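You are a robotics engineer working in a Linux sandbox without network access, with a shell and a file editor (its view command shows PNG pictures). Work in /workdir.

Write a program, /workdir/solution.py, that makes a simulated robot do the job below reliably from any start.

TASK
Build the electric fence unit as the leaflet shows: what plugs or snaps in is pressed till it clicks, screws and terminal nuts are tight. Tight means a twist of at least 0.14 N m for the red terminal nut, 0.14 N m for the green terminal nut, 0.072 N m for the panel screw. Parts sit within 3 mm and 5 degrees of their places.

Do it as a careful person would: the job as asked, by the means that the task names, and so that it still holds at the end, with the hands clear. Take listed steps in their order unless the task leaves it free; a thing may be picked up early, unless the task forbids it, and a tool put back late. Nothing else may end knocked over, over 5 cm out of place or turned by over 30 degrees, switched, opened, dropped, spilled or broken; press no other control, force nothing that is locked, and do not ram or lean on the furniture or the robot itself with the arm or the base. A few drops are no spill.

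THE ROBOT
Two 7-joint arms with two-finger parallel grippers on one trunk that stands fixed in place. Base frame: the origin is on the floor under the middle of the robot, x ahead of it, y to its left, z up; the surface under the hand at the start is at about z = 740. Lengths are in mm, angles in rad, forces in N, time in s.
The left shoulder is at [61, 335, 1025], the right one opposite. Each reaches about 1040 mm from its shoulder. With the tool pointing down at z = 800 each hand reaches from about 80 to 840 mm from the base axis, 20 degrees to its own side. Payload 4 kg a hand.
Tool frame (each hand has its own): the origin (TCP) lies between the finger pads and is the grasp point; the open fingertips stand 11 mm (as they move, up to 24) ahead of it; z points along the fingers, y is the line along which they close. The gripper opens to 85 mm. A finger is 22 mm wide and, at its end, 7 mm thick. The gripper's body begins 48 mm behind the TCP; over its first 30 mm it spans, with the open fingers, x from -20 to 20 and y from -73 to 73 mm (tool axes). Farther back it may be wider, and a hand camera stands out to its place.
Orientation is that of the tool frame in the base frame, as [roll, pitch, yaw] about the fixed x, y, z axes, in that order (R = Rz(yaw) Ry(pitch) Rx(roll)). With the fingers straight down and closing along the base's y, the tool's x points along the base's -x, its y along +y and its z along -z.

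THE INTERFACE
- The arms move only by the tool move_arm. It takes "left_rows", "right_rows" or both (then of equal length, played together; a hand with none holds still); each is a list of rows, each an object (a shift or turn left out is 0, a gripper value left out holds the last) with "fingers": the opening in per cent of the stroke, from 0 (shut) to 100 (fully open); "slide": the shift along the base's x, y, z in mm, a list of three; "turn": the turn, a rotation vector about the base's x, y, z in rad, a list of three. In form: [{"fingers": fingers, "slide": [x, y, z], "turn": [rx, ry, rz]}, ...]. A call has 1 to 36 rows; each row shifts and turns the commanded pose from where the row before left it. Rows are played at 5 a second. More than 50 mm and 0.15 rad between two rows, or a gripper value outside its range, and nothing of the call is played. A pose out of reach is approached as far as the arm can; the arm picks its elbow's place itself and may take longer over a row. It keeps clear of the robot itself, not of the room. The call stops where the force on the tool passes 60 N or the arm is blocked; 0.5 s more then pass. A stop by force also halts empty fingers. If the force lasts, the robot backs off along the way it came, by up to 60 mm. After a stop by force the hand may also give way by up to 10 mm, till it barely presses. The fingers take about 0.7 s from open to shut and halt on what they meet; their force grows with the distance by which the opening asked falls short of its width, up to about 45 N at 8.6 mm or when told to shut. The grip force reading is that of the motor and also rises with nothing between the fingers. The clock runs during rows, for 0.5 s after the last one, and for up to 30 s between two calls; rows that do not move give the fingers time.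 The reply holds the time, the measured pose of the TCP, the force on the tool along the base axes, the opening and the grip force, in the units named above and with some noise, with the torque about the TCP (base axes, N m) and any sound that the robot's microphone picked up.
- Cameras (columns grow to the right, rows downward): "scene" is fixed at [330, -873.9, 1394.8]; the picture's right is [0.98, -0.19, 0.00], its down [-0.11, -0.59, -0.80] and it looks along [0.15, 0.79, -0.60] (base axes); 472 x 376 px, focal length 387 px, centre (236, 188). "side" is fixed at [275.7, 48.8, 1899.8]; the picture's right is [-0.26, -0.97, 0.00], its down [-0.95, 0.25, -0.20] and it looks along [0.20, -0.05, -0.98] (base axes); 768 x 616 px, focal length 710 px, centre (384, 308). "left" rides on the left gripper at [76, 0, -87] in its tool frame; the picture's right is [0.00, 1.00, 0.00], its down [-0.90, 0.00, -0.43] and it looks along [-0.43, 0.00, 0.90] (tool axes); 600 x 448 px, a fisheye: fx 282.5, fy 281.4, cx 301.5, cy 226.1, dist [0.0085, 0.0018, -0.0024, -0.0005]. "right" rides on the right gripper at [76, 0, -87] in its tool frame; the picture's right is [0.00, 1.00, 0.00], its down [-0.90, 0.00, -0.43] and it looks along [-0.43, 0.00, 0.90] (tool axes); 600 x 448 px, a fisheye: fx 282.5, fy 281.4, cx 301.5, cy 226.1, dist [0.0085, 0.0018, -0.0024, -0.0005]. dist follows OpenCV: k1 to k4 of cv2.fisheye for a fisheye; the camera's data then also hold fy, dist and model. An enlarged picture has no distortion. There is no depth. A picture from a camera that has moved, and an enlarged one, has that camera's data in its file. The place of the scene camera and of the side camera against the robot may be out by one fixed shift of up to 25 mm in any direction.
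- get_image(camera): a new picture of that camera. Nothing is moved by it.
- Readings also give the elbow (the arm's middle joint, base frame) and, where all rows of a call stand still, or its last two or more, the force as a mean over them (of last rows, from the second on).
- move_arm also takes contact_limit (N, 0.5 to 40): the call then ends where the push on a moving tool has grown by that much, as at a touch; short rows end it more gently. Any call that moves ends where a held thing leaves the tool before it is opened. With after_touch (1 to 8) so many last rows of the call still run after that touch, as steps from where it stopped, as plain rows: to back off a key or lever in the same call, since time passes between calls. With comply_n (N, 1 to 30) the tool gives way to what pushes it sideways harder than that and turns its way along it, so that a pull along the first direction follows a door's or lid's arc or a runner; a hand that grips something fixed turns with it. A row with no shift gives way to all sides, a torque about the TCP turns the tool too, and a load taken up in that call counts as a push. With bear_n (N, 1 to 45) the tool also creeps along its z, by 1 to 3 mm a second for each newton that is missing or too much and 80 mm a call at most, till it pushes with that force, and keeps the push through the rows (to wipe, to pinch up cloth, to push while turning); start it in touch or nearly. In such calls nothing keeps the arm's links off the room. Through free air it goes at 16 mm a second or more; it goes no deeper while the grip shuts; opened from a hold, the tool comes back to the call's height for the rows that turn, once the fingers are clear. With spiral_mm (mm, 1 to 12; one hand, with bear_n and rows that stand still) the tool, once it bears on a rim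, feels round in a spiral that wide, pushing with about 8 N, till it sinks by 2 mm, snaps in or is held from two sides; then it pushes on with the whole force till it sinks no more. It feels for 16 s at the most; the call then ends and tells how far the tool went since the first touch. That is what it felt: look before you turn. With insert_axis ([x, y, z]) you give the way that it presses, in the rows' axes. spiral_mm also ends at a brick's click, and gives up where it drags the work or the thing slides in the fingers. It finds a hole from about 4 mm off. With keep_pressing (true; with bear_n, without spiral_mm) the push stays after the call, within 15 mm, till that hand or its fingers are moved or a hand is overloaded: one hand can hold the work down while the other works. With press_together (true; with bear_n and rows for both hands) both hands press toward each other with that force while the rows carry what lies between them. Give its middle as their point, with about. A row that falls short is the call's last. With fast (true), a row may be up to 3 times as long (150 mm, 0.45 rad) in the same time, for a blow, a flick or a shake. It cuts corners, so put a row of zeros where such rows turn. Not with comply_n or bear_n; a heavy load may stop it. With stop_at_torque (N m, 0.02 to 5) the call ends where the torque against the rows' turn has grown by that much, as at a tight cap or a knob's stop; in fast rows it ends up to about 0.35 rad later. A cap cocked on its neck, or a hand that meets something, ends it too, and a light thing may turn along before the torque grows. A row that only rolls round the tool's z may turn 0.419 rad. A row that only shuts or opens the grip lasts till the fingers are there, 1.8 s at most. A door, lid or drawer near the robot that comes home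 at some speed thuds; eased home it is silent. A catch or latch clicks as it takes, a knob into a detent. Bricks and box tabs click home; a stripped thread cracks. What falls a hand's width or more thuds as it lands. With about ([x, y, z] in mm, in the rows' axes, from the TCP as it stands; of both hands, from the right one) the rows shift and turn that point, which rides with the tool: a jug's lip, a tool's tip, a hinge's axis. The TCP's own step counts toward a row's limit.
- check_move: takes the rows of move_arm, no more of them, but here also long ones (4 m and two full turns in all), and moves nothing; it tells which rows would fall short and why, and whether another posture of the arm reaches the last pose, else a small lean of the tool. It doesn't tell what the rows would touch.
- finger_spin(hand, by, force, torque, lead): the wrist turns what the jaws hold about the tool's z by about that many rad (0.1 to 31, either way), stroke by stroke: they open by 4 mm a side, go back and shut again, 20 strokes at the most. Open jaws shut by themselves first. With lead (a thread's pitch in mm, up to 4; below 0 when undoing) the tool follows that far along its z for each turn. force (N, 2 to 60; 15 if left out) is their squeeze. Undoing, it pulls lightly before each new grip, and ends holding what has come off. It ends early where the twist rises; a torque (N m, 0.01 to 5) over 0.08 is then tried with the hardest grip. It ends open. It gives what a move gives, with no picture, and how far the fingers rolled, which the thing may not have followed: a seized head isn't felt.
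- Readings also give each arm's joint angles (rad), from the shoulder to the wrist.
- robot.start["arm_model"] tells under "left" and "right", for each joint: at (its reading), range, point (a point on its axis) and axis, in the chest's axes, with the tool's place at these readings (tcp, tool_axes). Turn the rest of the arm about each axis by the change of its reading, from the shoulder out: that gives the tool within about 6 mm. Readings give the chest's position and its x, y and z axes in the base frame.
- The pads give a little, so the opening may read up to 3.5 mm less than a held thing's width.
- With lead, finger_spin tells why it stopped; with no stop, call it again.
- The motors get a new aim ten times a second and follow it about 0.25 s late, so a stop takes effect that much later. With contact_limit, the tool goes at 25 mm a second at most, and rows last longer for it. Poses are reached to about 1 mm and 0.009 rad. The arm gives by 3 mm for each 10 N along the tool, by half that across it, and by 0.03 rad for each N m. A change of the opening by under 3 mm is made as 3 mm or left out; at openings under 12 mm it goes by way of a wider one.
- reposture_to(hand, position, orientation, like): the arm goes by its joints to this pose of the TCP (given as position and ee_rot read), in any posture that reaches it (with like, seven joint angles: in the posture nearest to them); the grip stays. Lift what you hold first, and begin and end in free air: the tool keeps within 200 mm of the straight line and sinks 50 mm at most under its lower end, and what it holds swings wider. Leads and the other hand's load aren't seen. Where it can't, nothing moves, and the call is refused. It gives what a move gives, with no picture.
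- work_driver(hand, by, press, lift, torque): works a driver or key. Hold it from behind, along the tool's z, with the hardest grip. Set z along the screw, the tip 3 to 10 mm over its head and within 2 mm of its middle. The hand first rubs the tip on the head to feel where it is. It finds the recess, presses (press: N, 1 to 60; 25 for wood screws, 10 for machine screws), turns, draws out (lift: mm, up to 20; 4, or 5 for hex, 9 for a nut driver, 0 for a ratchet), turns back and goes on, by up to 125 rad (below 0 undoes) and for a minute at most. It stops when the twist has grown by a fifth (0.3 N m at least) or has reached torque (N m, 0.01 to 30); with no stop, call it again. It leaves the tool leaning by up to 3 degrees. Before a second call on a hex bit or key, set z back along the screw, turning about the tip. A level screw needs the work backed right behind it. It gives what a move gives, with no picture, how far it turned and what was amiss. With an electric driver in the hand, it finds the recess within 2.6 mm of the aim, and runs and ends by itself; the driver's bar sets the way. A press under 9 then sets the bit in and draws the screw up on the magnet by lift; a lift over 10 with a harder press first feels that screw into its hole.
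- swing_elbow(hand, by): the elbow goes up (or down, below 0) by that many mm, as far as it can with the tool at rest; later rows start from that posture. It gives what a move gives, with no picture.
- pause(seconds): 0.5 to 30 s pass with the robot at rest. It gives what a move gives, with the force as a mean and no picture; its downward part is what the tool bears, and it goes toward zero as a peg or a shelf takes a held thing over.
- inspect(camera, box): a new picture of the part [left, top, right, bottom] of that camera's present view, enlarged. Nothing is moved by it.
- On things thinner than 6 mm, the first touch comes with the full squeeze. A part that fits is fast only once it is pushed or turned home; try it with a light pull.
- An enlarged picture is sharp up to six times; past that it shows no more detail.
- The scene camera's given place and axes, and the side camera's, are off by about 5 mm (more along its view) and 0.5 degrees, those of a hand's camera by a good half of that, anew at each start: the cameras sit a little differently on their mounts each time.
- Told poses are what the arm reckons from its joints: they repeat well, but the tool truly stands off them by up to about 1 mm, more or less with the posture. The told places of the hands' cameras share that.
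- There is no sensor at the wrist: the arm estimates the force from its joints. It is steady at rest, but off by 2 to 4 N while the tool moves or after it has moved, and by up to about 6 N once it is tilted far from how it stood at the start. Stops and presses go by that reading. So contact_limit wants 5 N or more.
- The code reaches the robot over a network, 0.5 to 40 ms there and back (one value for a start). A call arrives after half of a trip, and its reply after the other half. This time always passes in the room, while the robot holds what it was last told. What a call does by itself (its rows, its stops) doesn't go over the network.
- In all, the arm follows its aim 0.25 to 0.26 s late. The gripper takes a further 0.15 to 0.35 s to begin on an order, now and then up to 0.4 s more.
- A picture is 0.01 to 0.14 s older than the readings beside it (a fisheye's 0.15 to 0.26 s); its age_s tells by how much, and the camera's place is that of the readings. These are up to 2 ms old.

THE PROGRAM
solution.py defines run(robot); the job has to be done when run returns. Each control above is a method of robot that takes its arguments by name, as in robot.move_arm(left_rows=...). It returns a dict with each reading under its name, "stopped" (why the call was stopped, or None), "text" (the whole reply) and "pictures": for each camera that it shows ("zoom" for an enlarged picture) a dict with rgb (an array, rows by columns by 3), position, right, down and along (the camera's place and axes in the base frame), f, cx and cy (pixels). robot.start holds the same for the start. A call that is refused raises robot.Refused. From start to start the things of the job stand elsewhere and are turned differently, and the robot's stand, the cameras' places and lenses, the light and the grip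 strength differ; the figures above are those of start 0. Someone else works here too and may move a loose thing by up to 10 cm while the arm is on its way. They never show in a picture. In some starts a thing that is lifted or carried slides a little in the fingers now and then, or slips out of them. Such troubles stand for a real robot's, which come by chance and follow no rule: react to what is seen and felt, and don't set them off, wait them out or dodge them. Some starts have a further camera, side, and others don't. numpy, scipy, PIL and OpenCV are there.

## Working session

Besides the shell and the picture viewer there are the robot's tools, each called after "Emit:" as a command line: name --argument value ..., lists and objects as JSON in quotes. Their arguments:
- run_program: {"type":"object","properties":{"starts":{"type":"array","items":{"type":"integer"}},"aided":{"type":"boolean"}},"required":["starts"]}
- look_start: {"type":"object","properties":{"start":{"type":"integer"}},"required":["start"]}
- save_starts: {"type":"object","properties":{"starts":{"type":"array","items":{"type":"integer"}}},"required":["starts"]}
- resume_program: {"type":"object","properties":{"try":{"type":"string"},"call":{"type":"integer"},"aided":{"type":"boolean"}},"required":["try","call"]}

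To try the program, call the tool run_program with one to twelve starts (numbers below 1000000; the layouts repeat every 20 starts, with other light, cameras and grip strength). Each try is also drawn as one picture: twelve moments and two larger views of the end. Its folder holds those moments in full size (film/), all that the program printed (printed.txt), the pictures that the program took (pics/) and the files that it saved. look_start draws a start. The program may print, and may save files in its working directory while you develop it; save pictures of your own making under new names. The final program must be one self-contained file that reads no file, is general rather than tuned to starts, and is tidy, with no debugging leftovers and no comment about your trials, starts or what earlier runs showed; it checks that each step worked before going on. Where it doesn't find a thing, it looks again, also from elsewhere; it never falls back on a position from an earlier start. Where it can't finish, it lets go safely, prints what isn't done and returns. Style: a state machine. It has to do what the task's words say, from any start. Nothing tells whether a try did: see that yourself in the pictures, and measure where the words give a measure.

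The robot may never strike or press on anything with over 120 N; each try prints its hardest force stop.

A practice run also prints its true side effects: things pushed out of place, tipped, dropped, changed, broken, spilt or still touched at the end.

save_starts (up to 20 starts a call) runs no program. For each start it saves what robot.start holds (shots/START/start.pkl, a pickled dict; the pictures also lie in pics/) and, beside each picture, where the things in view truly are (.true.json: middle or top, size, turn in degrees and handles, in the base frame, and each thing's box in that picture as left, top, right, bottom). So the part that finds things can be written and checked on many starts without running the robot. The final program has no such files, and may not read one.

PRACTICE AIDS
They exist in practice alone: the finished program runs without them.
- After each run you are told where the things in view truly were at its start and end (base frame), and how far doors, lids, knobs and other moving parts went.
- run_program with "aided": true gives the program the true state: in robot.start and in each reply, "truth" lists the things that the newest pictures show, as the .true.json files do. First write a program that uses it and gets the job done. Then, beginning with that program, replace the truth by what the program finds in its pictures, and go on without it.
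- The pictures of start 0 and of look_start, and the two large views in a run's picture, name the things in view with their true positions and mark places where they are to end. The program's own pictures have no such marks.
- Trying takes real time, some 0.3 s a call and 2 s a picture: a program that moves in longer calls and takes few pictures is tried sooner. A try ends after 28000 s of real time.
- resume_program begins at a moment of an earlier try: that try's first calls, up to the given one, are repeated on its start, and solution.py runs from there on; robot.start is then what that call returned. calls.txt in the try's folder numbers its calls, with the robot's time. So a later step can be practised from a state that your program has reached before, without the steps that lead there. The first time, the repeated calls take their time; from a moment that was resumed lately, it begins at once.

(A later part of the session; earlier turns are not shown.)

```bash
cd /workdir; sed -n 1,300p src/s80_job.py
```

```text
# ----------------------------------------------------------------------------
# The job: a state machine. Each state is a method that returns the next one.
# ----------------------------------------------------------------------------

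LOOKOUTS = ((600, 0), (600, 170), (600, -170), (480, 80), (720, 80))
CALIBRATION_VIEWS = ((290, 0.0, 0.0), (290, 1.3, 0.0), (270, -1.3, -0.1), (250, -2.7, -0.3))
SURVEY_GRID = ((-140, 60), (30, 60), (190, 60), (190, 240), (30, 240), (-140, 240), (-140, 430), (30, 430), (190, 430))
SURVEY_SHIFTS = ((0, 0), (-50, 80), (20, -50), (-90, 20))
SEARCH_GRID = ((-55, -55), (55, -55), (55, 55), (-55, 55))
MOST_SETBACKS = 8
MOST_TAKES = 9
MOST_ALIGNMENTS = 4
SNAP_FORCE = 28


class Progress:
    """How the present step has gone so far."""

    def __init__(self):
        self.setbacks = self.surveys = self.takes = self.alignments = self.spins = self.stalls = 0
        self.failed_grasps = []
        self.in_seat = self.fast = False
        self.turned = 0.0


class Job:
    def __init__(self, robot):
        self.robot = robot
        self.right, self.left = self.hands = Hand(robot, "right"), Hand(robot, "left")
        self.hand = self.left
        self.bench = Bench()
        self.relief = self.bench.relief()
        self.todo = list(STEPS)
        self.progress = Progress()
        self.part = self.plan = None
        self.held = None        # the part's pose in the tool's frame
        self.offset = None      # the pose in which it is to be let go, in its seat's frame
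        self.home = None        # the tool's pose that brings it there
        self.state = self.locate

    def run(self):
        while self.state is not None:
            try:
                #D note('==', self.state.__name__, self.todo[0].kind.name if self.todo else '', job=self)
                self.state = self.state()
            except (Setback, self.robot.Refused) as setback:
                print(f"{self.state.__name__}: {setback}")
                #D note('SETBACK', setback)
                self.progress.setbacks += 1
                self.state = self.recover if self.progress.setbacks < MOST_SETBACKS else self.stop

    # What the states share

    def park(self):
        place = (330, 600 * self.hand.side, TABLE + 300)
        self.hand.fly(tool_pose(place, self.hand.bearing(place) + math.pi), self.relief, STROKE)

    def use(self, hand):
        """Makes this the working hand, with the other one out of its way."""
        if hand is not self.hand:
            self.park()
            self.hand = hand
        return hand

    def hands_in_turn(self):
        return sorted(self.hands, key=lambda hand: hand is not self.hand)

    def use_nearest(self, point):
        """Uses the hand that has a point better within its reach; the working one where they are about equal."""
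        return self.use(min(self.hands, key=lambda hand: np.linalg.norm(point - hand.shoulder) - 60 * (hand is self.hand)))

    def view_housing(self, distance, twist=0.0, lean=0.0):
        hand, housing = self.hand, self.bench.housing
        hand.fly(hand.viewpoint(carry(housing, RIM * UP), distance, twist, (0, lean, 0)), self.relief, STROKE)
        return hand.look(carry(housing, rectangle(200, 270, RIM)))

    def slant_views(self, slant, border):
        """Pictures of the part from one side after another."""
        part, taken = self.part, []
        target = part.middle - 0.35 * part.kind.size[2] * UP * (not part.fallen)
        for hand, T in slant_viewpoints(self.hands_in_turn(), self.bench.relief(part), target, slant):
            if all(np.linalg.norm(turn_between(T, other)) > 0.9 for other in taken):
                if self.use(hand).can_follow(hand.path(hand.pose, T, hand.yaw, hand.winding(T))):
                    hand.fly(T, self.relief, STROKE)
                    taken.append(T)
                    yield hand.look_at(part.kind.model, part.pose, border, self.bench.around(part))

    def find_parent(self, step, load=()):
        """Measures anew where a step's parent is, as the unit has some play in its fixture.
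        Gives its pose, and a close view of the seat."""
        bench, parent = self.bench, step.parent
        T = bench.pose_of(parent)
        blockers = [*load, *((model, at) for model, at in bench.unit() if model is not parent.model)]
        views = [self.hand.look(None, blockers), self.hand.look_at(step.kind.model, T @ step.seat, 25, blockers)]
        useful, model = (views[:1], EMPTY_HOUSING) if parent is HOUSING else (views, parent.model)
        T = search_pose(useful, model, T, (4, 4, 0, 0.02))
        T, share = fit_pose(useful, model, T, (2, 2, 0.5, 0.002, 0.002, 0.01))
        #D note('  parent', (T - bench.pose_of(parent))[:3, 3], round(yaw_of(T) / DEG, 2), round(share, 2)); keep(self, 'parent', views, [(parent.model, T)])
        if share < 0.25:
            raise Setback(f"the {parent.name} is not seen where it should be")
        bench.housing = flat_pose(*(T @ inverse(bench.seat_of(parent)))[:2, 3], TABLE, yaw_of(T))
        return T, views[1].behind([(parent.model, T)])

    def seat_pose(self, step, parent=None):
        if step.parent is None:
            return step.seat
        return (self.bench.pose_of(step.parent) if parent is None else parent) @ step.seat

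    def load(self):
        """Points of the held part, in the tool's frame."""
        return carry(self.held, self.part.kind.model.edge_points(6.0))

    def proud(self):
        """How far the tool still is over where it is to end."""
        return self.hand.position[2] - self.home[2, 3]

    def see_held(self, blockers=()):
        """Measures how the part sits in the fingers. Gives its pose, and the share of its edges that shows there."""
        hand, kind = self.hand, self.part.kind
        hand.go([], rest=1)
        view = hand.look() if kind is PANEL else hand.look_at(kind.model, hand.pose @ self.held, 10, blockers)
        T, share = fit_in_hand(view, kind, view.tool @ self.held)
        #D keep(self, 'held', [view], [(kind.model, T)])
        if share >= 0.3 and not self.plan.grasp.give:
            self.held = inverse(view.tool) @ T
        return T, share

    def beside_seat(self):
        """Whether the held part is seen to have gone down beside its seat."""
        seat, middle = self.seat_pose(self.plan.step), self.part.kind.model.middle
        T, share = self.see_held(self.bench.unit())
        #D note('  beside', carry(T, middle) - carry(seat, middle), round(lean_of(T) / DEG, 1), round(share, 2))
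        return share > 0.45 and (np.linalg.norm((carry(T, middle) - carry(seat, middle))[:2]) > 3 or lean_of(T) > 8 * DEG)

    def let_go(self, T):
        """Opens the fingers, and notes the part as lying at T."""
        self.hand.grip(max(self.hand.opening, self.plan.grasp.width) + OPEN_TO_LEAVE)
        self.held = None
        self.part.pose, self.part.sure = T, False
        self.bench.loose.append(self.part)
        self.relief = self.bench.relief()

    def touch_top(self):
        """Lowers the shut fingertips onto the part in its seat."""
        step = self.todo[0]
        top = carry(self.seat_pose(step), step.kind.model.high[2] * UP)
        options = pushing_poses(self.hands_in_turn(), self.bench.relief(self.part), top)
        if not options:
            raise Setback(f"there is no room for the fingertips on the {step.kind.name}")
        hand, self.home = options[0]
        self.use(hand).fly(shifted(self.home, 25 * UP), self.relief, 0)
        hand.trim(self.home)
        hand.descend(shifted(self.home, -3 * UP), 20, 7)
        #D note('  top felt', round(self.proud(), 1))

    # Getting to know the table

    def locate(self):
        """Finds the housing."""
        hand, views = self.use(self.right), []
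        for place in LOOKOUTS:
            hand.fly(hand.viewpoint(np.array([*place, TABLE]), 450, 0, (0, -0.2, 0)), self.relief, STROKE)
            views.append(hand.look())
            if len(views) > 1:
                T, share = find_white_box(views, EMPTY_HOUSING, (170, 240), RIM)
                #D note('housing', None if T is None else (T[:3, 3], yaw_of(T) / DEG), share); keep(self, 'locate', views, [] if T is None else [(EMPTY_HOUSING, T)])
                if share > 0.45:
                    self.bench.housing = flat_pose(*T[:2, 3], TABLE, yaw_of(T))
                    self.relief = self.bench.relief()
                    return self.calibrate
        print("The housing is not to be seen.")
        return self.stop

    def calibrate(self):
        """Measures, on the housing, how each camera sits on its hand."""
        change = self.progress.setbacks % 4
        for hand in self.hands:
            self.use(hand)
            views = [self.view_housing(distance + 8 * change, (twist + 0.2 * change) * hand.side, lean)
                     for distance, twist, lean in CALIBRATION_VIEWS]
            housing, mount, error = calibrate(views, self.bench.housing)
            #D note('calibrated', housing[:3, 3], yaw_of(housing) / DEG, mount[:3, 3], round(error, 2)); keep(self, 'calib', views, [(HOUSING.model, housing)])
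            if error > 2:
                raise Setback(f"the {hand.name} camera's views of the housing differ by {error:.1f} mm")
            self.bench.housing, hand.mount = housing, mount
        return self.survey

    def survey(self):
        """Looks over the table on both sides of the housing, and notes all that stands there."""
        shift = SURVEY_SHIFTS[self.progress.surveys % len(SURVEY_SHIFTS)]
        self.progress.surveys += 1
        views, wide_views = [], []
        for hand in self.hands_in_turn():
            self.use(hand)
            for x, y in np.add(SURVEY_GRID, shift):
                target = self.bench.housing[:3, 3] + (x, y * hand.side, 0)
                hand.fly(hand.viewpoint(target, 370), self.relief, STROKE)
                views.append(hand.look(box=CLEAR_VIEW))
                wide_views.append(hand.look())
        #D keep(self, 'survey', views + wide_views, None)
        self.bench.take_stock(views, wide_views, [step.kind for step in self.todo])
        self.relief = self.bench.relief()
        return self.choose

    def search(self):
        """Looks for a lost part round the place where it was last seen."""
        place = np.array([*self.part.middle[:2], TABLE])
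        hand, views, count = self.use_nearest(place), [], len(self.bench.loose)
        for x, y in SEARCH_GRID:
            hand.fly(hand.viewpoint(place + (x, y, 0), 320), self.relief, STROKE)
            views.append(hand.look(box=CLEAR_VIEW))
        #D keep(self, 'search', views, None)
        self.bench.find_parts(views, [step.kind for step in self.todo if step.kind is self.part.kind], True)
        self.relief = self.bench.relief()
        return self.choose if len(self.bench.loose) > count and self.progress.setbacks % 2 else self.survey

    # Taking a part

    def choose(self):
        """Picks the part for the next step."""
        if not self.todo:
            return self.stop
        step = self.todo[0]
        parts = [part for part in self.bench.loose if part.kind is step.kind]
        if parts:
            self.part = min(parts, key=lambda part: np.linalg.norm(part.middle - self.seat_pose(step)[:3, 3]))
            return self.sight
        if self.progress.surveys < len(SURVEY_SHIFTS):
            return self.survey
        print(f"No {step.kind.name} is to be seen.")
        return self.stop

    def sight(self):
        """Looks at the part from above, to be sure of its place; and from the sides, where it may have fallen over."""
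        part, kind = self.part, self.part.kind
        hand = self.use_nearest(part.middle)
        hand.fly(hand.viewpoint(part.middle, 200 + 0.7 * kind.size.max()), self.relief, STROKE)
        views = [hand.look_at(kind.model, part.pose, 20, self.bench.around(part))]
        T, score = examine(views, kind, part.pose)
        if kind.headings and score > 0.2 and (score < 0.55 or not part.sure):
            views += itertools.islice(self.slant_views(0.75, 15), 2)
            T, score = settle(views, kind, T)
        #D note('  sight', (T - part.pose)[:3, 3], round(wrap(yaw_of(T) - yaw_of(part.pose)) / DEG, 1), 'lean', round(lean_of(T) / DEG), round(score, 2)); keep(self, 'sight', views, [(kind.model, T)])
        if score < 0.3 + self.bench.doubt(kind, T):
            self.bench.false_leads.append(part)
            raise Setback(f"the {kind.name} is not where it was thought to be")
        part.pose, part.sure = T, True
        self.relief = self.bench.relief()
        return self.orient if kind is RELAY and not part.fallen else self.prepare

    def orient(self):
        """Looks under the relay from the side. From above it is the same at each quarter turn, but its blade is not."""
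        part, evidence = self.part, 0.0
        for view in itertools.islice(self.slant_views(0.38, 8), 3):
            found, _ = fit_pose([view], RELAY.model, part.pose, (1, 1, 1, 0, 0, 0.02), 2.0)
            evidence += blade_evidence(view, found)
            #D note('  blade', round(evidence, 1)); keep(self, 'blade', [view], [(RELAY.model, found)])
            if abs(evidence) > 6:
                break
        if evidence < 0 or evidence == 0 and self.progress.takes % 2:
            part.pose = part.pose @ flat_pose(0, 0, 0, math.pi / 2)
        return self.prepare

    def prepare(self):
        """Chooses the hand and the grasp; in a tight place, with less caution towards things that it cannot make out."""
        part, progress = self.part, self.progress
        if progress.takes >= MOST_TAKES:
            print(f"The {part.kind.name} does not go to its seat.")
            return self.stop

        def dislike(plan):
            return 0.5 * (plan.hand is not self.hand) + 2 * progress.failed_grasps.count(plan.grasp)

        for caution, thorough in ((1, False), (0.6, False), (0.6, True), (0, True))[:3 + (progress.setbacks > 1)]:
            for plan in Planner(self.hands, self.bench, part, caution, thorough).plans(self.todo[0], dislike):
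                if self.use(plan.hand).can_follow(plan.route()):
                    self.plan, self.offset = plan, inverse(self.seat_pose(plan.step)) @ plan.goal
                    #D note('  plan', plan.hand.name, 'direct' if plan.step.parent else f'via {plan.goal[:2, 3]} tilt {lean_of(plan.goal) / DEG:.0f}', 'cost', round(plan.cost, 1), 'grasp', round(plan.grasp.cost, 1), plan.grasp.width, 'lean', yaw_and_lean(plan.start @ plan.grasp.tool)[1] / DEG, yaw_and_lean(plan.goal @ plan.grasp.tool)[1] / DEG)
                    return self.approach
                #D note('  cannot follow', plan.hand.name, round(plan.cost, 1))
        raise Setback(f"no hand can take the {part.kind.name} to its seat")

    def approach(self):
        """Brings the open fingers over the part, looks once more, and lowers them round it."""
        hand, part, plan, kind = self.hand, self.part, self.plan, self.part.kind
        if kind is PANEL:
            view = self.view_housing(290, hand.twist(plan.goal @ plan.grasp.tool))
            T, share = fit_pose([view.behind([(PANEL.model, part.pose)])], HOUSING.model, self.bench.housing, (2, 2, 0.5, 0.002, 0.002, 0.01), 2.0)
            self.bench.housing = T if share > 0.4 else self.bench.housing
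        tool = plan.start @ plan.grasp.tool
        top = carry(part.pose, kind.model.corners)[:, 2].max()
        hover = shifted(tool, (top + 30 + tip_length(plan.grasp.width) - tool[2, 3]) * UP)
        hand.fly(hover, self.relief, plan.grasp.width + OPEN_TO_TAKE)
        view = hand.look_at(kind.model, part.pose, 15, self.bench.around(part))
        shown = view.open_to(carry(part.pose, kind.model.corners)).mean()
        if shown > 0.5:
            T, score = examine([view], kind, plan.start, 3.0)
            #D note('  hover', (T - plan.start)[:3, 3], round(wrap(yaw_of(T) - yaw_of(plan.start)) / DEG, 1), round(score, 2)); keep(self, 'hover', [view], [(kind.model, T)])
            if score < 0.28:
                raise Setback(f"the {kind.name} is no longer where it was")
```

```bash
cd /workdir; sed -n 300,600p src/s80_job.py
```

```text
                raise Setback(f"the {kind.name} is no longer where it was")
            plan.start = slid_to(plan.start, T, kind.model.middle)
            tool = plan.start @ plan.grasp.tool
        #D else: note('  hidden', round(shown, 2)); keep(self, 'hidden', [view], [(kind.model, plan.start)])
        hand.trim(tool)
        if not hand.descend(tool, 6) and hand.position[2] > tool[2, 3] + 2:
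            self.progress.failed_grasps.append(plan.grasp)
            raise Setback(f"the fingers met something beside the {kind.name}")
        return self.take

    def take(self):
        """Shuts the fingers on the part and lifts it."""
        hand, plan, progress = self.hand, self.plan, self.progress
        if not plan.grasp.fits(hand.grip(0)):
            progress.failed_grasps.append(plan.grasp)
            raise Setback(f"the fingers shut to {hand.opening:.1f} mm on the {self.part.kind.name}")
        self.held = inverse(hand.pose) @ plan.start
        self.bench.loose.remove(self.part)
        self.relief = self.bench.relief()
        progress.takes += 1
        progress.alignments = 0
        hand.rise(20, 8)
        return self.carry

    # Fitting it

    def carry(self):
        """Brings the part over its seat."""
        hand, step = self.hand, self.plan.step
        hover = shifted(self.seat_pose(step) @ self.offset @ inverse(self.held), (step.hover - self.offset[2, 3]) * UP)
        hand.fly(hover, self.relief, load=self.load())
        if not hand.descend(hover):
            raise Setback(f"the hand was stopped over the {step.kind.name}'s seat: {hand.reply['stopped']}")
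        return self.align

    def align(self):
        """Measures how the part sits in the fingers and where its seat is, and lines the two up."""
        hand, step, kind = self.hand, self.plan.step, self.part.kind
        self.progress.alignments += 1
        T, share = self.see_held()
        if not self.plan.grasp.fits(hand.opening) or (share < 0.3 and step.parent is not None):
            raise Setback(f"the {kind.name} is not seen in the fingers")
        parent = None if step.parent is None or kind is PANEL else self.find_parent(step, [(kind.model, T)])[0]
        self.home = self.seat_pose(step, parent) @ self.offset @ inverse(self.held)
        hand.trim(self.home)
        return self.insert

    def insert(self):
        """Lowers the part till it touches, and presses it home. Where that has failed before, it feels for the seat."""
        hand, step, progress = self.hand, self.plan.step, self.progress
        early = self.offset[2, 3]
        drops_in, brink = early > step.let_go[0] + 1, step.entry - early
        hand.clicks = 0
        untouched = hand.descend(shifted(self.home, (0 if drops_in else -3) * UP), brink + 7, 7)
        #D note('  touch', round(self.proud(), 1), untouched)
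        if not self.plan.grasp.fits(hand.opening):
            raise Setback(f"the {step.kind.name} has left the fingers")
        if step.parent is None or (drops_in and untouched):
            return self.release
        if self.proud() > brink + 3:
            return self.withdraw

        def on_brink():
            return not hand.clicks and self.proud() > max(brink - 3, 3)

        force = 18 if step.snaps else 6 if step.thread else 12
        hand.press(force)
        #D note('  pressed', 0, round(self.proud(), 1), hand.clicks, hand.position - self.home[:3, 3])
        for spiral in (2.5, 5.0)[:progress.alignments - 1]:
            if on_brink():
                hand.press(max(force, 10), spiral_mm=spiral)
                hand.press(force)
                #D note('  pressed', spiral, round(self.proud(), 1), hand.clicks, hand.position - self.home[:3, 3])
        for force in (SNAP_FORCE, SNAP_FORCE + 8) if step.snaps else ():
            if not hand.clicks and not on_brink():
                hand.press(force)
                #D note('  pressed', force, round(self.proud(), 1), hand.clicks, hand.position - self.home[:3, 3])
        progress.fast = step.snaps and hand.clicks > 0
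        if not progress.fast and (self.proud() > 3 or (step.snaps or progress.alignments > 1) and self.beside_seat()):
            return self.withdraw
        if drops_in and self.proud() < -1:
            hand.rise(-self.proud())
        return self.release

    def withdraw(self):
        """Lifts a part that has not gone in, to line it up anew."""
        step, progress = self.plan.step, self.progress
        self.hand.rise(max(step.hover - self.offset[2, 3] - self.proud(), 5), 8)
        if progress.alignments < MOST_ALIGNMENTS:
            return self.align
        progress.failed_grasps.append(self.plan.grasp)
        raise Setback(f"the {step.kind.name} does not go into its seat")

    def release(self):
        """Lets go and draws the fingers straight up."""
        step = self.plan.step
        self.let_go(self.seat_pose(step))
        self.progress.in_seat = step.parent is not None
        self.hand.rise(step.hover + 5, 12)
        return self.secure if self.progress.in_seat else self.sight

    def secure(self):
        """Chooses what the part in its seat still needs."""
        step = self.todo[0]
        if self.progress.fast or not (step.snaps or step.thread):
            return self.verify
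        return self.push if step.snaps else self.tighten

    def push(self):
        """Presses a part that has not clicked with the shut fingertips; takes it anew if it does not go home."""
        self.touch_top()
        hand, progress = self.hand, self.progress
        hand.clicks = 0
        if self.proud() < self.todo[0].entry + 2:
            hand.press(SNAP_FORCE + 6)
        proud = self.proud()
        #D note('  pushed', round(proud, 1), hand.clicks)
        progress.fast = progress.in_seat = hand.clicks > 0 or abs(proud) < 1.5
        hand.rise(30, 10)
        if progress.fast:
            return self.verify
        self.part.pose = shifted(self.part.pose, proud * UP)
        return self.prepare

    def tighten(self):
        """Brings the hand that can stand straightest over a screw or a nut there."""
        step = self.todo[0]
        grip = step.kind.grips[0]

        def tool_over(hand, parent=None):
            point = carry(self.seat_pose(step, parent), grip.point)
            T = tool_pose(point + (tip_length(grip.width) - grip.depths[0]) * UP, hand.bearing(point) + math.pi)
            return hand.within_reach(T, point, (REACH[0], REACH[1] - 3))

        hand = self.use(min(self.hands_in_turn(), key=lambda hand: round(np.linalg.norm(yaw_and_lean(tool_over(hand))[1]) / 0.02)))
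        hand.fly(shifted(tool_over(hand), 45 * UP), self.relief, grip.width + OPEN_TO_TAKE)
        self.home = tool_over(hand, self.find_parent(step)[0])
        return self.straddle

    def straddle(self):
        """Shuts the fingers on the screw or the nut. A screw's head is so low that they must all but touch the panel."""
        hand, step, progress = self.hand, self.todo[0], self.progress
        hand.trim(self.home)
        if step.kind is SCREW:
            if hand.descend(shifted(self.home, -3 * UP), 10, 6) or self.proud() > 4.5:
                raise Setback("the fingers do not reach the panel beside the screw")
            #D note('  panel felt', round(self.proud(), 1))
            hand.rise(1 if progress.turned else 4)
        elif not hand.descend(shifted(self.home, step.thread.left_after(progress.turned) * UP), 6):
            raise Setback(f"the fingers met something beside the {step.kind.name}")
        if not -3.5 < hand.grip(0) - step.kind.grips[0].width < 2.5:
            progress.in_seat = hand.opening > 2
            raise Setback(f"the fingers shut to {hand.opening:.1f} mm on the {step.kind.name}")
        if not progress.turned:
            hand.press(6)
        return self.turn

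    def turn(self):
        """Runs it down its thread for a while. It is tight once it holds the twist without turning on. Where the
        fingers slip on it short of the full twist, four fifths of that will do."""
        hand, step, progress = self.hand, self.todo[0], self.progress
        thread = step.thread
        torque = thread.torque * (1 if progress.stalls < 2 and progress.turned < 1.15 * thread.angle else 0.82)
        lead = 0.05 if step.kind is SCREW and progress.turned else np.clip(thread.left_after(progress.turned) / 3, 0.05, thread.pitch)
        reply = hand.spin(by=19, force=20, torque=torque, lead=float(lead))
        stalled = "twist" in str(reply["stopped"])
        progress.turned += max(reply["fingers rolled"], 0.01)
        progress.stalls += stalled
        progress.spins += 1
        #D note('  spin', round(torque, 3), reply['fingers rolled'], round(progress.turned, 1), 'over home', round(self.proud(), 1), reply['stopped'])
        above = shifted(self.home, 18 * UP)
        hand.grip(step.kind.grips[0].width + OPEN_TO_TAKE)
        hand.go(hand.path(hand.pose, above, hand.yaw, hand.winding(above)))
        hand.raise_elbow()
        if stalled and reply["fingers rolled"] < 0.15:
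            return self.gauge
        if progress.spins % 8:
            return self.straddle
        progress.turned *= progress.stalls > 0
        raise Setback(f"the {step.kind.name} is not yet tight")

    def gauge(self):
        """Feels whether a screw or a nut that has come tight early is all the way down."""
        step = self.todo[0]
        if self.progress.turned < 0.7 * step.thread.angle:
            self.touch_top()
            if self.proud() > 2:
                raise Setback(f"the {step.kind.name} is stuck short of its seat")
        self.hand.rise(25)
        self.progress.fast = True
        return self.verify

    def verify(self):
        """Looks whether the part sits in its seat; from other sides too, where that is not plain."""
        hand, step, part, progress = self.hand, self.todo[0], self.part, self.progress
        model, spin = part.kind.model, 0.05 if part.kind.symmetry else 0
        for twist in (np.clip(hand.twist(hand.pose), -2.6, 2.6), 0.7, -0.7):
            if part.kind is PANEL:
                parent, view = None, self.view_housing(300, twist)
            else:
                hand.fly(hand.viewpoint(part.middle, 170 + part.kind.size.max(), twist, aside=0.42), self.relief, STROKE)
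                parent, view = self.find_parent(step)
            seat = self.seat_pose(step, parent)
            T = search_pose([view], model, seat, (5, 5, 0, spin))
            T, share = fit_pose([view], model, T, (2, 2, 3 if part.kind.size.max() > 40 else 0.01, 0.01, 0.01, spin))
            #D note('  verify', part.kind.name, (T - seat)[:3, 3], turn_between(seat, T) / DEG, round(share, 2)); keep(self, 'verify', [view], [(model, T)])
            if share > 0.35 if progress.fast else share > 0.55 and np.linalg.norm((T - seat)[:3, 3]) < 3.2:
                self.bench.loose.remove(part)
                self.bench.fitted.append((part.kind, self.bench.seat_of(step.parent) @ step.seat))
                self.todo.pop(0)
                self.progress = Progress()
                return self.choose
        progress.in_seat = progress.fast = False
        if share < 0.45:
            raise Setback(f"the {part.kind.name} is not seen in its seat")
        part.pose = T
        return self.prepare

    # When things go wrong

    def recover(self):
        """Gets the hand free and clear, and goes back to what is known."""
        hand, part = self.hand, self.part
        if any(hand.mount is NOMINAL_MOUNT for hand in self.hands):
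            return self.locate
        hand.play([], rest=4)
        if self.held is not None and hand.opening > 2:
            return self.put_back
        if self.held is not None:
            self.let_go(hand.pose @ self.held)
        elif self.plan is not None and hand.opening < self.plan.grasp.width + 3:
            hand.grip(self.plan.grasp.width + OPEN_TO_LEAVE)
        if hand.position[2] < TABLE + 200:
            hand.back_off(50)
        if self.progress.in_seat:
            return self.secure
        if part not in self.bench.loose:
            return self.survey
        self.bench.loose.remove(part)
        return self.search

    def put_back(self):
        """Sets the held part down where it came from."""
        hand, plan = self.hand, self.plan
        goal = plan.start @ plan.grasp.tool
        hand.fly(shifted(goal, 25 * UP), self.relief, load=self.load())
        hand.trim(goal)
        hand.descend(shifted(goal, -2 * UP), 15, 7)
        self.let_go(plan.start)
        hand.rise(30, 12)
        return self.sight

    def stop(self):
        """Sets down what is still held, takes the hands clear, and says what is not done."""
        hand = self.hand
        try:
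            if self.held is not None:
                hand.descend(shifted(hand.pose, (TABLE + 15 - hand.position[2]) * UP))
                self.let_go(hand.pose @ self.held)
            self.park()
        except (Setback, self.robot.Refused) as setback:
            print(f"stop: {setback}")
        if self.todo:
            print("Not fitted: " + ", ".join(step.kind.name for step in self.todo) + ".")
        else:
            print("The fence unit is built.")


def run(robot):
    Job(robot).run()
```

```bash
cd /workdir; cat dev/dbg.py dev/dv.py dev/drops.py dev/sv.py dev/build.py dev/ed.py
```

```text
import pickle, time as _time, traceback, base64, zlib
np.set_printoptions(precision=2, suppress=True, linewidth=200)
_D = dict(t=0.0, n=0, t0=_time.time())
def _log(*a):
    with open('log.txt', 'a') as f: print(*a, file=f)
def _state(job):
    b = job.bench
    return dict(housing=b.housing, fitted=[(k.name, T) for k, T in b.fitted], loose=[(p.kind.name, p.pose, p.sure) for p in b.loose], rack=b.rack,
                table=b.table, unknown=b.unknown, clutter=b.clutter, todo=len(job.todo), hand=job.hand.name, t=_D['t'], hands={h.name: (h.mount, h.table_rgb, h.shoulder) for h in job.hands})
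def note(*a, job=None):
    _log(f"{_D['t']:.0f}", *a, *([f'[real {_time.time()-_D["t0"]:.0f} cpu {_time.process_time():.0f} MB {__import__("resource").getrusage(0).ru_maxrss//1024}]'] if job and a[1] == 'choose' else []))
    if job is not None and a[1] == 'choose':
        open(f"state_{_D['t']:06.1f}_{len(STEPS)-len(job.todo):02d}.z", 'wb').write(zlib.compress(pickle.dumps(_state(job))))
def trace(h, r):
    _D['t'] = r.get('time', _D['t'])
    extra = {k: v for k, v in r.items() if v is not None and not k.startswith(('left_', 'right_', 'chest', 'arm_')) and k not in ('text', 'pictures', 'time') and 'joints allow' not in k}
    _log(f"      ~{_D['t']:.1f}", h.name[0], h.position.round(1), 'F', h.force, 'w', h.opening, 'tw', round(h.twist(h.pose), 1), 'q', np.array(r[h.name + '_joint angles']).round(1), extra or '')
def keep(job, name, views, items):
    for v in views if job.todo else ():
        _D['n'] += 1
        f = f"v{_D['n']:03d}_{name}_{job.todo[0].kind.name.replace(' ', '')}"
        pickle.dump(dict(jpg=cv2.imencode('.jpg', v.image.rgb, [1, 96])[1], lens=vars(v.lens), tool=v.tool, camera=v.camera, table_rgb=v.image.table_rgb, opening=job.hand.opening,
                         items=[(_name(m), T) for m, T in items or []], blockers=[(_name(m), T) for m, T in v.blockers], held=job.held), open(f + '.vw', 'wb'))
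def _kinds(): return {k.name: k for k in globals().values() if isinstance(k, Kind)}
def _name(m):
    for k in _kinds().values():
        if k.model is m: return k.name
    return 'rack' if m is RACK else 'empty' if m is EMPTY_HOUSING else 'fingers'
RESUME = None
import os
if 'FAST' in globals():
    def tighten(self):
        self.progress.fast = True; return self.verify
    Job.tighten = tighten
    MOST_SETBACKS = 5
    _stop = Job.stop
    def stop(self):
        if len(self.todo) > 1 and self.todo[0].kind not in (PANEL, BOARD) and self.held is None and self.bench.housing is not None:
            note('SKIPPED', self.todo.pop(0).kind.name); self.progress = Progress()
            return self.choose
        return _stop(self)
    Job.stop = stop
def run(robot):
    try:
        if RESUME is None: return Job(robot).run()
        st = pickle.loads(zlib.decompress(base64.b64decode(RESUME))); K = _kinds()
        class R:
            def __init__(s): s.start = dict(robot.start); s.start.setdefault('arm_model', {n: {'point': [None, v[2] - np.array(robot.start['chest position'])]} for n, v in st['hands'].items()})
            def __getattr__(s, k): return getattr(robot, k)
        job = Job(R()); b = job.bench
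        b.housing, b.rack, b.table, b.unknown = st['housing'], st['rack'], st['table'], st['unknown']
        b.clutter = st.get('clutter', b.unknown > TABLE)
        b.fitted = [(K[n], T) for n, T in st['fitted']]
        for n, T, known in st['loose']: b.loose.append(Part(K[n], T, known))
        for h in job.hands:
            h.mount, h.table_rgb, _ = st['hands'][h.name]
            if h.name == st['hand']: job.hand = h
        job.todo = job.todo[len(STEPS) - st['todo']:][:RESUME_STEPS]; job.relief = b.relief(); job.state = job.choose; job.run()
    except Exception:
        _log(traceback.format_exc()); raise
"""dev loader: exec the src modules, plus drawing helpers"""
import glob,pickle,sys,os
sys.path.insert(0,'/workdir/dev')
for f in sorted(glob.glob('/workdir/src/s*.py')):
    exec(compile(open(f).read(),f,'exec'),globals())
from mont import mont
View.rgb=property(lambda v:v.image.rgb)
np.set_printoptions(precision=2,suppress=True,linewidth=200)
_a=0.445
MOUNT0=np.eye(4); MOUNT0[:3,:3]=np.array([[0,1,0],[-np.cos(_a),0,-np.sin(_a)],[-np.sin(_a),0,np.cos(_a)]]).T; MOUNT0[:3,3]=(76.3,0,-87.4)
def told(p):
    T=np.eye(4); T[:3,:3]=Rotation.from_matrix(np.stack([p['right'],p['down'],p['along']],1)).as_matrix(); T[:3,3]=p['position']; return T
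def draw(view,items,up=1,gamma=0.8,crop=None):
    im=(255*(view.rgb/255.)**gamma).astype(np.uint8)
    if up!=1: im=cv2.resize(im,None,fx=up,fy=up,interpolation=cv2.INTER_CUBIC)
    allu=[]
    for model,T in items:
        o=Outline(view,model,T,3.0/up*1.5)
        for u in o.uv:
            q=np.round((u+0.5)*up-0.5).astype(int); im[q[1],q[0]]=(255,0,255)
        allu.append((o.uv+.5)*up)
    if crop is not None and len(np.vstack(allu)):
        u=np.vstack(allu); c=(u.min(0)+u.max(0))/2; x,y=np.clip(c-crop/2,0,np.array(im.shape[1::-1])-crop).astype(int); im=im[y:y+crop,x:x+crop]
    return im
def mount(pos,rv):
    M=pose(turn=np.array(rv)/1000)@MOUNT0; M[:3,3]=pos; return M
M0={'right':mount((75.7,0.8,-88.2),(-2.97,1.84,1.56)),'left':mount((75.6,0,-87.9),(-1.8,1.7,1.7))}
def v6(n,h):
    p=pickle.load(open(f'/workdir/runs/006_start0/{n}.pkl','rb')); tool=told(p)@inverse(MOUNT0)
    tool[:3,3]-={'right':(-.35,-.4,.3),'left':(-.75,-.8,-.45)}[h]
    return View(p,tool@M0[h])
def ortho_grid(v,T,hx,hy,z,res,step):
    X,Y=np.meshgrid(np.arange(hx,-hx,-res),np.arange(hy,-hy,-res),indexing='ij')
    im=sample(v.rgb,v.project(carry(T,np.stack([X,Y,0*X+z],-1)))).astype(np.uint8).copy()
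    for a in np.arange(-(hx//step)*step,hx,step):
        r=min(int((hx-a)/res),len(im)-1); im[r,::5]=(255,0,255); cv2.putText(im,f'{a:g}',(0,r),0,0.35,(0,0,255))
    for a in np.arange(-(hy//step)*step,hy,step):
        c=min(int((hy-a)/res),im.shape[1]-1); im[::5,c]=(255,0,255); cv2.putText(im,f'{a:g}',(c,10),0,0.35,(0,0,255))
    return im
def ldpk(f):
    rgb,lens,cam,tool,Ts=pickle.load(open(f if f[0]=='/' else '/workdir/runs/'+f+'.pk','rb'))
    v=View(dict(rgb=rgb,f=1,cx=0,cy=0),cam); vars(v.lens).update(lens); v.tool=tool; v.Ts=Ts; return v
def draw2(view,items,gamma=0.8,col=(255,0,255)):
    im=(255*(view.rgb/255.)**gamma).astype(np.uint8)
    for m,T in items:
        for u in np.round(Outline(view,m,T,6).uv).astype(int): im[u[1]:u[1]+2,u[0]:u[0]+2]=col
    return im
def truth(s):
    import json
    out={}
    for f in glob.glob(f'/workdir/shots/{s%20}/pics/*.true.json'):
        d=json.load(open(f))
        for t in d['things']: out[(t['name'],*t['centre'])]=t
    return list(out.values())
def housing_of(s):
    t=[t for t in truth(s) if t['name'].endswith('fuse')][0]
    return flat_pose(t['centre'][0]+175,t['centre'][1]+(225 if t['name'][0]=='r' else 265),740)
def ldvw(f):
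    d=pickle.load(open(f if f[0]=='/' else '/workdir/runs/'+f+'.vw','rb'))
    rgb=cv2.imdecode(d['png'],1); t=table_colour(rgb)
    v=View(dict(rgb=rgb,f=1,cx=0,cy=0),d['camera'],(),TABLE_RGB if t is None else t); vars(v.lens).update(d['lens']); v.tool=d['tool']; v.handname=d['hand']; v.extra=d
    v.blockers=[(gripper_model(d['opening'],False),v.tool)]
    return v

PAL={'table':(0,70,50),'wood':(110,80,40),'metal':(120,120,200),'white':(200,200,200),'grey':(255,255,255),'black':(0,0,0),'red':(255,0,0),'gold':(150,150,0),'orange':(255,120,0),'amber':(255,190,0),'yellow':(255,255,0),'green':(0,255,0),'blue':(0,80,255)}
def classes(v):
    im=np.zeros_like(v.rgb); im[:]=(255,0,255)
    for k in ('wood','metal','white','grey','black','table','red','gold','orange','amber','yellow','green','blue'): im[v.mask(k)]=PAL[k]
    return im

KINDS={k.name:k for k in list(globals().values()) if isinstance(k,Kind)}
def _model(n,opening): return KINDS[n].model if n in KINDS else RACK if n=='rack' else EMPTY_HOUSING if n=='empty' else gripper_model(round(opening),False)
def lv(f):
    """load a debug view written by dbg.keep; f may be a glob below runs/"""
    f=sorted(glob.glob(f if f[0]=='/' else '/workdir/runs/'+f))[0]; d=pickle.load(open(f,'rb'))
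    v=View(dict(rgb=cv2.imdecode(d['jpg'],1),f=1,cx=0,cy=0),d['camera'],(),d['table_rgb']); vars(v.lens).update(d['lens']); v.tool=d['tool']
    v.blockers=[(_model(n,d['opening']),T) for n,T in d['blockers']]; v.items=[(_model(n,d['opening']),T) for n,T in d['items']]; v.names=[n for n,_ in d['items']]
    v.held=d['held']; v.opening=d['opening']; v.file=os.path.basename(f)[:-3]; return v
def show(files,cols=3,size=420,overlay=True,out='/workdir/pics/m.png'):
    import PIL.Image
    ims=[]
    for f in files:
        v=lv(f) if isinstance(f,str) else f
        im=draw2(v,v.items if overlay else []); s=size/max(im.shape[:2]); im=cv2.resize(im,None,fx=s,fy=s,interpolation=cv2.INTER_AREA)
        c=np.zeros((size,size,3),np.uint8); c[:im.shape[0],:im.shape[1]]=im; cv2.putText(c,getattr(v,'file',''),(2,12),0,0.45,(255,255,0)); ims.append(c)
    while len(ims)%cols: ims.append(0*ims[0])
    PIL.Image.fromarray(np.vstack([np.hstack(ims[i:i+cols]) for i in range(0,len(ims),cols)])).save(out)
def debug(fn=print):
    """enable the '#D note' lines of s50..s70 in this module"""
    import re
    globals()['note']=fn
    for f in ('s50_find','s60_bench','s70_plan'):
        exec(compile(re.sub(r'(?m)^( *)#D ',r'\1',open(f'/workdir/src/{f}.py').read()),f,'exec'),globals())
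# deliberate drops, to practise the recovery
MODES = {(590, -50): 'panel', (540, -50): 'panel', (540, 0): 0, (640, 50): 2, (690, 50): 4, (640, 100): 6,
         (690, -50): 'T1', (590, 100): 'T1', (540, 150): 'T2', (640, 150): 'T2'}
LIMIT = 1350
_X = dict(mode=None, truth={})
_choose, _carry, _search, _look = Job.choose, Job.carry, Job.search, Hand.look
def choose(self):
    if _X['mode'] is None:
        c = self.bench.housing[:2, 3]
        _X['mode'] = m = MODES[min(MODES, key=lambda k: np.linalg.norm(c - k))]
        _X['rng'] = np.random.default_rng(int(abs(c[0] * 1000)))
        rng = _X['rng']
        if m in ('panel', 'T2'):
            rest = [self.todo[9:][i] for i in rng.permutation(11)]
            self.todo = [self.todo[8]] + rest
        elif m == 'T1':
            first = [self.todo[i] for i in ((3, 6, 5, 7, 4, 0, 1, 2, 8) if c[1] < 0 else (0, 1, 2, 3, 7, 5, 6, 4, 8))]
            self.todo = first
        else:
            self.todo = [s for s in self.todo[:9] if m > 3 or s.parent is not BOARD]
        note('MODE', m)
    if _D['t'] > LIMIT: return None
    return _choose(self)
def _inside(job, p, more): 
    q = carry(inverse(job.bench.housing), p); return abs(q[0]) < 85 + more and abs(q[1]) < 120 + more
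def carry_(self):
    m, rng, hand, step = _X['mode'], _X['rng'], self.hand, self.todo[0]
    n = STEPS.index(step); over = m not in ('T1', 'T2', 'T') and (m != 'M' or rng.random() < 0.6)
    if self.progress.takes > 1 or (m in ('panel', 'T2') and n == 8) or (isinstance(m, int) and n < m): return _carry(self)
    go = hand.go; mid = carry(self.held, self.part.kind.model.middle); early = not over and rng.random() < 0.3
    def drop(poses, i):
        rows = hand.rows(poses[:i + 1]); rows[max(i - 1, 0)]['fingers'] = float(min(100, (hand.opening + 14) / 0.85))
        hand.read(self.robot.move_arm(**{hand.name + '_rows': rows})); hand.play([], rest=3); hand.grip(0)
        _X['drop'] = hand.pose @ self.held; _X['over'] = over
        note('DROP', self.part.kind.name, carry(inverse(self.bench.housing), carry(hand.pose, mid)), 'over' if over else 'table')
        raise Setback('dropped')
    def go2(poses, opening=None, **o):
        if 'rest' not in o:
            if early: drop(poses, int(rng.integers(len(poses))))
            return go(poses, opening, **o)
        if over and rng.random() < 0.3:
            go(poses, opening, **o); drop([shifted(hand.pose, (*rng.normal(0, 1, 2), -3))], 0)
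        ok = [i for i, T in enumerate(poses) if _inside(self, carry(T, mid), (0 if n != 8 else 60) if over else 15) == over]
        drop(poses, int(rng.choice(ok)) if ok else 0)
    hand.go = go2
    try: return _carry(self)
    finally: del hand.go
def _truth(job):
    t = job.robot.get_image(camera='scene').get('truth') or []
    t2 = job.robot.get_image(camera=job.hand.name).get('truth') or []
    t, t2 = (x.get('things', x) if isinstance(x, dict) else x for x in (t, t2))
    return list({(x['name'], *x['centre']): x for x in [*t, *t2]}.values())
_NAMES = {'panel': 'unit panel', 'red rocker': 'rocker', 'black rocker': 'rocker'}
def _where(job):
    kind = job.part.kind; known = [carry(T, mdl.middle) for mdl, T in job.bench.placed() if mdl.high[2] == kind.model.high[2]] + _X.setdefault('gone', [])
    c = [x for x in _truth(job) if _NAMES.get(kind.name, kind.name) in x['name'] and all(np.linalg.norm(np.array(x['centre']) - k) > 5 for k in known)]
    return min(c, key=lambda x: np.linalg.norm(np.array(x['centre']) - _X['drop'][:3, 3])) if c else None
def search(self):
    if 'drop' not in _X: return _search(self)
    true = _where(self); note('TRUTH', true and (carry(inverse(self.bench.housing), true['centre']), true['centre'], true['yaw'], true['tilt']))
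    if not _X['over'] or CLOSED:
        del _X['drop']; return _search(self)
    place = np.array([*self.part.middle[:2], TABLE]); kind = self.part.kind; b = self.bench
    hand = self.use_nearest(place); sets = {}; n0 = _D['n']
    for name, centre, dist in (('dsearch', place, 320), ('dunit', carry(b.housing, 50 * UP), 280)):
        views = []
        for x, y in SEARCH_GRID:
            hand.fly(hand.viewpoint(centre + (x, y, 0), dist), self.relief, STROKE); views.append(hand.look(box=CLEAR_VIEW))
        keep(self, name, views, b.placed())
    true = _where(self)
    if true and true['centre'][2] > 700:
        _X['gone'].append(np.array(true['centre'], float))
        part = self.part; part.pose = shifted(np.eye(4), np.array(true['centre']) - kind.model.middle)
        try:
            hand = self.use_nearest(part.middle)
            hand.fly(hand.viewpoint(part.middle, 200 + 0.7 * kind.size.max()), self.relief, STROKE)
            views = [hand.look_at(kind.model, part.pose, 20)]
            for slant in (0.75, 1.05):
                if len(views) < 3: views += itertools.islice(self.slant_views(slant, 20), 2)
            keep(self, 'dsight', views, b.placed())
        except Setback as e: note('views failed', e)
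    pickle.dump(dict(kind=kind.name, drop=_X.pop('drop'), true=true, first=n0 + 1, last=_D['n'], state=_state(self)), open(f'drop_{n0 + 1:03d}.pk', 'wb'))
    self.todo.pop(0); self.progress = Progress(); self.plan = None
    return self.choose
CLOSED = False
carry_.__name__ = 'carry'
Job.choose, Job.carry, Job.search = choose, carry_, search
"""sv.py RUNDIR cols size n1 n2 ... [-n] : montage of debug views"""
from dv import *
a=[x for x in sys.argv[1:] if x!='-n']
show([f'{a[0]}/v{int(n):03d}_*' for n in a[3:]],int(a[1]),int(a[2]),'-n' not in sys.argv)
"""build.py [-d] [-r STATEFILE NSTEPS] [tails]: -d enables the '#D ' lines and adds dev/dbg.py"""
import sys,glob,re,base64,os
args=sys.argv[1:]; dbg='-d' in args; args=[a for a in args if a!='-d']; tail=''
if '-r' in args:
    i=args.index('-r'); f=glob.glob(args[i+1])[0]; n=int(args[i+2]); del args[i:i+3]; dbg=True
    tail=f"\nRESUME = {base64.b64encode(open(f,'rb').read())!r}\nRESUME_STEPS = {n}\n"
    t=float(os.path.basename(f).split('_')[1]); calls=[l.split() for l in open(os.path.dirname(f)+'/calls.txt')]
    print('resume at call',[c[0] for c in calls if c[-1] in('move_arm','swing_elbow') and float(c[1])<=t+0.06][-1])
mods=sorted(glob.glob('/workdir/src/s*.py'))
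src='\n\n'.join(open(f).read().strip('\n')+'\n' for f in mods)
src=re.sub(r'(?m)^( *)#D ',r'\1',src) if dbg else re.sub(r'(?m)^ *#D .*\n','',src)
if '-f' in args: args.remove('-f'); src+='\nFAST = 1\n'
for t in (['dbg'] if dbg else [])+args: src+='\n\n'+open(f'/workdir/dev/{t}.py').read()
src+=tail
open('/workdir/solution.py','w').write(src); compile(src,'solution.py','exec'); print(len(src.splitlines()),'lines')
def sub(f,a,b,n=1):
    f='/workdir/src/'+[x for x in __import__('os').listdir('/workdir/src') if x.startswith(f)][0] if f[0]=='s' and len(f)==3 else f
    s=open(f).read(); assert s.count(a)>=1,(f,a); assert n==0 or s.count(a)==1,(f,a,'many'); open(f,'w').write(s.replace(a,b))
```

```bash
cd /workdir; cat dev/tplan.py; ls runs/029_start100 | head -80; for s in 100 103 105 82 66 72; do echo == $s; grep -h "DROP" runs/029_start$s/log.txt | cut -c1-220; done
```

```text
from dv import *
import time
K=KINDS
def fake(name):
    h=Hand.__new__(Hand); h.name=name; h.side=1 if name=='left' else -1; h.shoulder=np.array([61,335*h.side,1025.]); h.mount=NOMINAL_MOUNT; return h
hands=[fake('right'),fake('left')]
def load(s):
    H,loose,rack,table,unk=pickle.load(open(f'/workdir/dev/found{s}.pk','rb'))
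    b=Bench(); b.housing=H; b.loose=[Part(K[n],T,True) for n,T in loose]; b.rack=rack; b.table=table; b.unknown=unk; return b
def lean(T): return round(np.linalg.norm(yaw_and_lean(T)[1])/DEG)
def chain(b,part,st):
    out=[]
    for _ in range(4):
        for tier,(c,th) in enumerate(((1,False),(.6,False),(.6,True),(0,True))):
            pl=Planner(hands,b,part,c,th); p=next(pl.plans(st,lambda p:0),None)
            if p: break
        if p is None: return out+[f'NONE({len(pl.takes)},{len(pl.seat_holds(st))})'],99
        out.append('*'*tier+f'{p.hand.name[0]}{p.cost:.0f}:{lean(p.start@p.grasp.tool)}/{lean(p.goal@p.grasp.tool)}'+('' if p.step.parent else f'>{lean_of(p.goal)/DEG:.0f}'))
        if p.step.parent: return out,p.cost+10*(len(out)>1)
        part.pose=p.goal
        if 1.95<lean_of(p.goal)<2.2: return out+['tumble'],50
    return out+['LOOP'],99
def plan_all(b,fall=None,rng=None):
    out=[]
    for st in STEPS:
        t=time.time(); parent=b.pose_of(st.parent)
        part=min((p for p in b.loose if p.kind is st.kind),key=lambda p:np.linalg.norm(p.pose[:3,3]-carry(parent,st.seat[:3,3])))
        if fall is None:
            c,cost=chain(b,part,st)
            if cost>8 or '*' in c[0]: out.append(f'{st.kind.name[:5]}:'+','.join(c))
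        elif st.kind.name in fall:
            spots=[s for s,r in b.free_spots(b.relief(part),st.kind.size.max()/2+15) if np.linalg.norm(s-part.middle[:2])<160]
            for rest in st.kind.rests[1:]:
                t=time.time(); T=flat_pose(0,0,0,rng.uniform(0,6.28))@rest; part.pose=shifted(T,(*spots[rng.integers(len(spots))],0)-carry(T,st.kind.model.middle)*(1,1,0))
                c,cost=chain(b,part,st); print(f'   {st.kind.name} tilt {lean_of(rest)/DEG:.0f}',*c,f'[{time.time()-t:.0f}s]',flush=True)
        if st.snaps:
            top=carry(parent@st.seat,st.kind.model.high[2]*UP)
            if not pushing_poses(hands,b.relief(part),top): out.append('nopush:'+st.kind.name)
        b.loose.remove(part); b.fitted.append((st.kind,b.seat_of(st.parent)@st.seat))
    print(' '.join(out),flush=True)
if __name__=='__main__':
  fall=sys.argv[1].split(',') if not sys.argv[1].isdigit() else None
  for s in map(int,sys.argv[1+bool(fall):]):
    b=load(s); print(s,b.housing[:2,3].round(),end=' '); plan_all(b,fall and [n for n in K if any(f in n for f in fall)],np.random.default_rng(s))
def upto(b,n):
    for st in STEPS[:n]:
        seat=carry(b.pose_of(st.parent),st.seat[:3,3])
        b.loose.remove(min((p for p in b.loose if p.kind is st.kind),key=lambda p:np.linalg.norm(p.pose[:3,3]-seat))); b.fitted.append((st.kind,b.seat_of(st.parent)@st.seat))
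def picture(b,part=None,out='/workdir/pics/m.png',c=None,half=150):
    import PIL.Image
    r=b.relief(); h=np.clip((r.widened[0]/10-TABLE)*4,0,255).astype(np.uint8); im=np.dstack([h,h,h]); u=(b.unknown>TABLE).repeat(CELL,0).repeat(CELL,1); im[u,2]=0; im[u,0]=np.maximum(im[u,0],100)
    if part is not None:
        i,j=(part.middle[:2]-MAP_CORNER).astype(int); cv2.circle(im,(j,i),18,(0,255,0)); im=im[i-half:i+half,j-half:j+half]
    return im[::-1,::-1]
def why(b,part,r,n=5,grasps=None):
    rows=[]; kind=part.kind
    for g in grasps or top_grasps(kind):
        for turn in kind.turns:
            tool=part.pose@turn@g.tool; ok=[h.name[0] for h in hands if h.can_take(tool) and h.can_take(shifted(tool,20*UP))]
            if not ok or abs(tool[2,1])>0.1: continue
            p,k=gripper_points(g.width+OPEN_TO_TAKE); w=carry(tool,p)-np.where(k,1,.4)[:,None]*UP
            r.over(w,1); i,j=np.round(w[:,:2]-MAP_CORNER).astype(int).T; e=r.widened[1][i,j]/10-w[:,2]
            rows.append((e.max(),f'w{g.width} lean{yaw_and_lean(tool)[1]/DEG} yaw{yaw_and_lean(tool)[0]/DEG:.0f} {ok} hit{e.max():.1f} tool{p[e.argmax()]} at{w[e.argmax()]-(*part.middle[:2],TABLE)}'))
    for x in sorted(rows)[:n]: print('   ',x[1])
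calls.txt
drop_053.pk
drop_063.pk
drop_076.pk
drop_086.pk
drop_099.pk
drop_112.pk
drop_122.pk
drop_132.pk
drop_145.pk
drop_158.pk
drop_171.pk
film
film.png
log.txt
pics
printed.txt
solution.py
state_0098.0_00.z
state_0166.1_09.z
state_0207.9_10.z
state_0253.3_11.z
state_0290.0_12.z
state_0342.1_13.z
state_0389.7_14.z
state_0426.1_15.z
state_0461.4_16.z
state_0510.7_17.z
state_0566.5_18.z
state_0614.8_19.z
state_0666.2_20.z
v001_locate_transformer.vw
v002_locate_transformer.vw
v003_calib_transformer.vw
v004_calib_transformer.vw
v005_calib_transformer.vw
v006_calib_transformer.vw
v007_calib_transformer.vw
v008_calib_transformer.vw
v009_calib_transformer.vw
v010_calib_transformer.vw
v011_survey_transformer.vw
v012_survey_transformer.vw
v013_survey_transformer.vw
v014_survey_transformer.vw
v015_survey_transformer.vw
v016_survey_transformer.vw
v017_survey_transformer.vw
v018_survey_transformer.vw
v019_survey_transformer.vw
v020_survey_transformer.vw
v021_survey_transformer.vw
v022_survey_transformer.vw
v023_survey_transformer.vw
v024_survey_transformer.vw
v025_survey_transformer.vw
v026_survey_transformer.vw
v027_survey_transformer.vw
v028_survey_transformer.vw
v029_survey_transformer.vw
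v030_survey_transformer.vw
v031_survey_transformer.vw
v032_survey_transformer.vw
v033_survey_transformer.vw
v034_survey_transformer.vw
v035_survey_transformer.vw
v036_survey_transformer.vw
v037_survey_transformer.vw
v038_survey_transformer.vw
v039_survey_transformer.vw
v040_survey_transformer.vw
v041_survey_transformer.vw
v042_survey_transformer.vw
v043_survey_transformer.vw
v044_survey_transformer.vw
v045_survey_transformer.vw
v046_survey_transformer.vw
v047_sight_panel.vw
v048_hover_panel.vw
v049_held_panel.vw
== 100
192 DROP red nut [ 50.02 -29.64 132.81] over
224 DROP black rocker [-52.79  32.96 111.84] over
274 DROP knob [-53.88 -46.03 127.79] over
314 DROP screw [  -0.78 -108.76  111.71] over
360 DROP black rocker [-40.03 -57.19 128.65] over
410 DROP lamp [-52.66 -95.68 112.38] over
445 DROP green nut [ 49.45 -85.15 132.49] over
482 DROP screw [  0.96 -68.85 136.87] over
537 DROP black rocker [-52.24  61.64 126.83] over
587 DROP display [-27.83 -22.87 140.71] over
637 DROP red rocker [-52.66  91.   138.14] over
== 103
207 DROP green nut [ 47.87 -85.95 129.38] over
250 DROP red rocker [-53.46  94.12 138.13] over
305 DROP black rocker [-52.21   2.26 112.24] over
407 DROP knob [-49.6  -45.02 127.35] over
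443 DROP black rocker [-46.73 -52.02 128.08] over
491 DROP screw [  -0.22 -107.46  112.04] over
524 DROP display [  28.2  -103.99  127.38] over
570 DROP black rocker [-50.43  33.04 123.85] over
624 DROP red nut [ 49.61 -28.39 131.16] over
658 DROP screw [ -0.34 107.71 111.76] over
708 DROP lamp [-54.   -92.7  111.73] over
== 105
147 DROP transformer [ 39.28 -72.24 121.29] over
205 DROP capacitor [ 51.17 -30.37 120.5 ] over
258 DROP battery [ 35.67  79.28 122.41] over
312 DROP board [-41.59  37.45 106.97] over
369 DROP siren [-40.93 -69.04 109.76] over
428 DROP panel [  4.61  75.62 124.34] over
== 82
231 DROP battery [ 38.79  67.51 123.48] over
276 DROP board [-48.8   62.38 110.98] over
335 DROP siren [-24.67 -93.22 113.04] over
391 DROP panel [ -1.7   -0.38 123.58] over
== 66
422 DROP siren [-40.09 -67.41 112.85] over
473 DROP relay [-19.49 -44.14 107.46] over
520 DROP red fuse [-53.81 -11.1  107.91] over
566 DROP yellow fuse [-81.32 -84.56 102.53] over
612 DROP panel [  1.37  -0.99 124.5 ] over
== 72
366 DROP red fuse [-40.51  13.5   99.18] over
420 DROP yellow fuse [-39.57  -6.85 103.14] over
477 DROP panel [ 15.91 177.5  123.89] over
```

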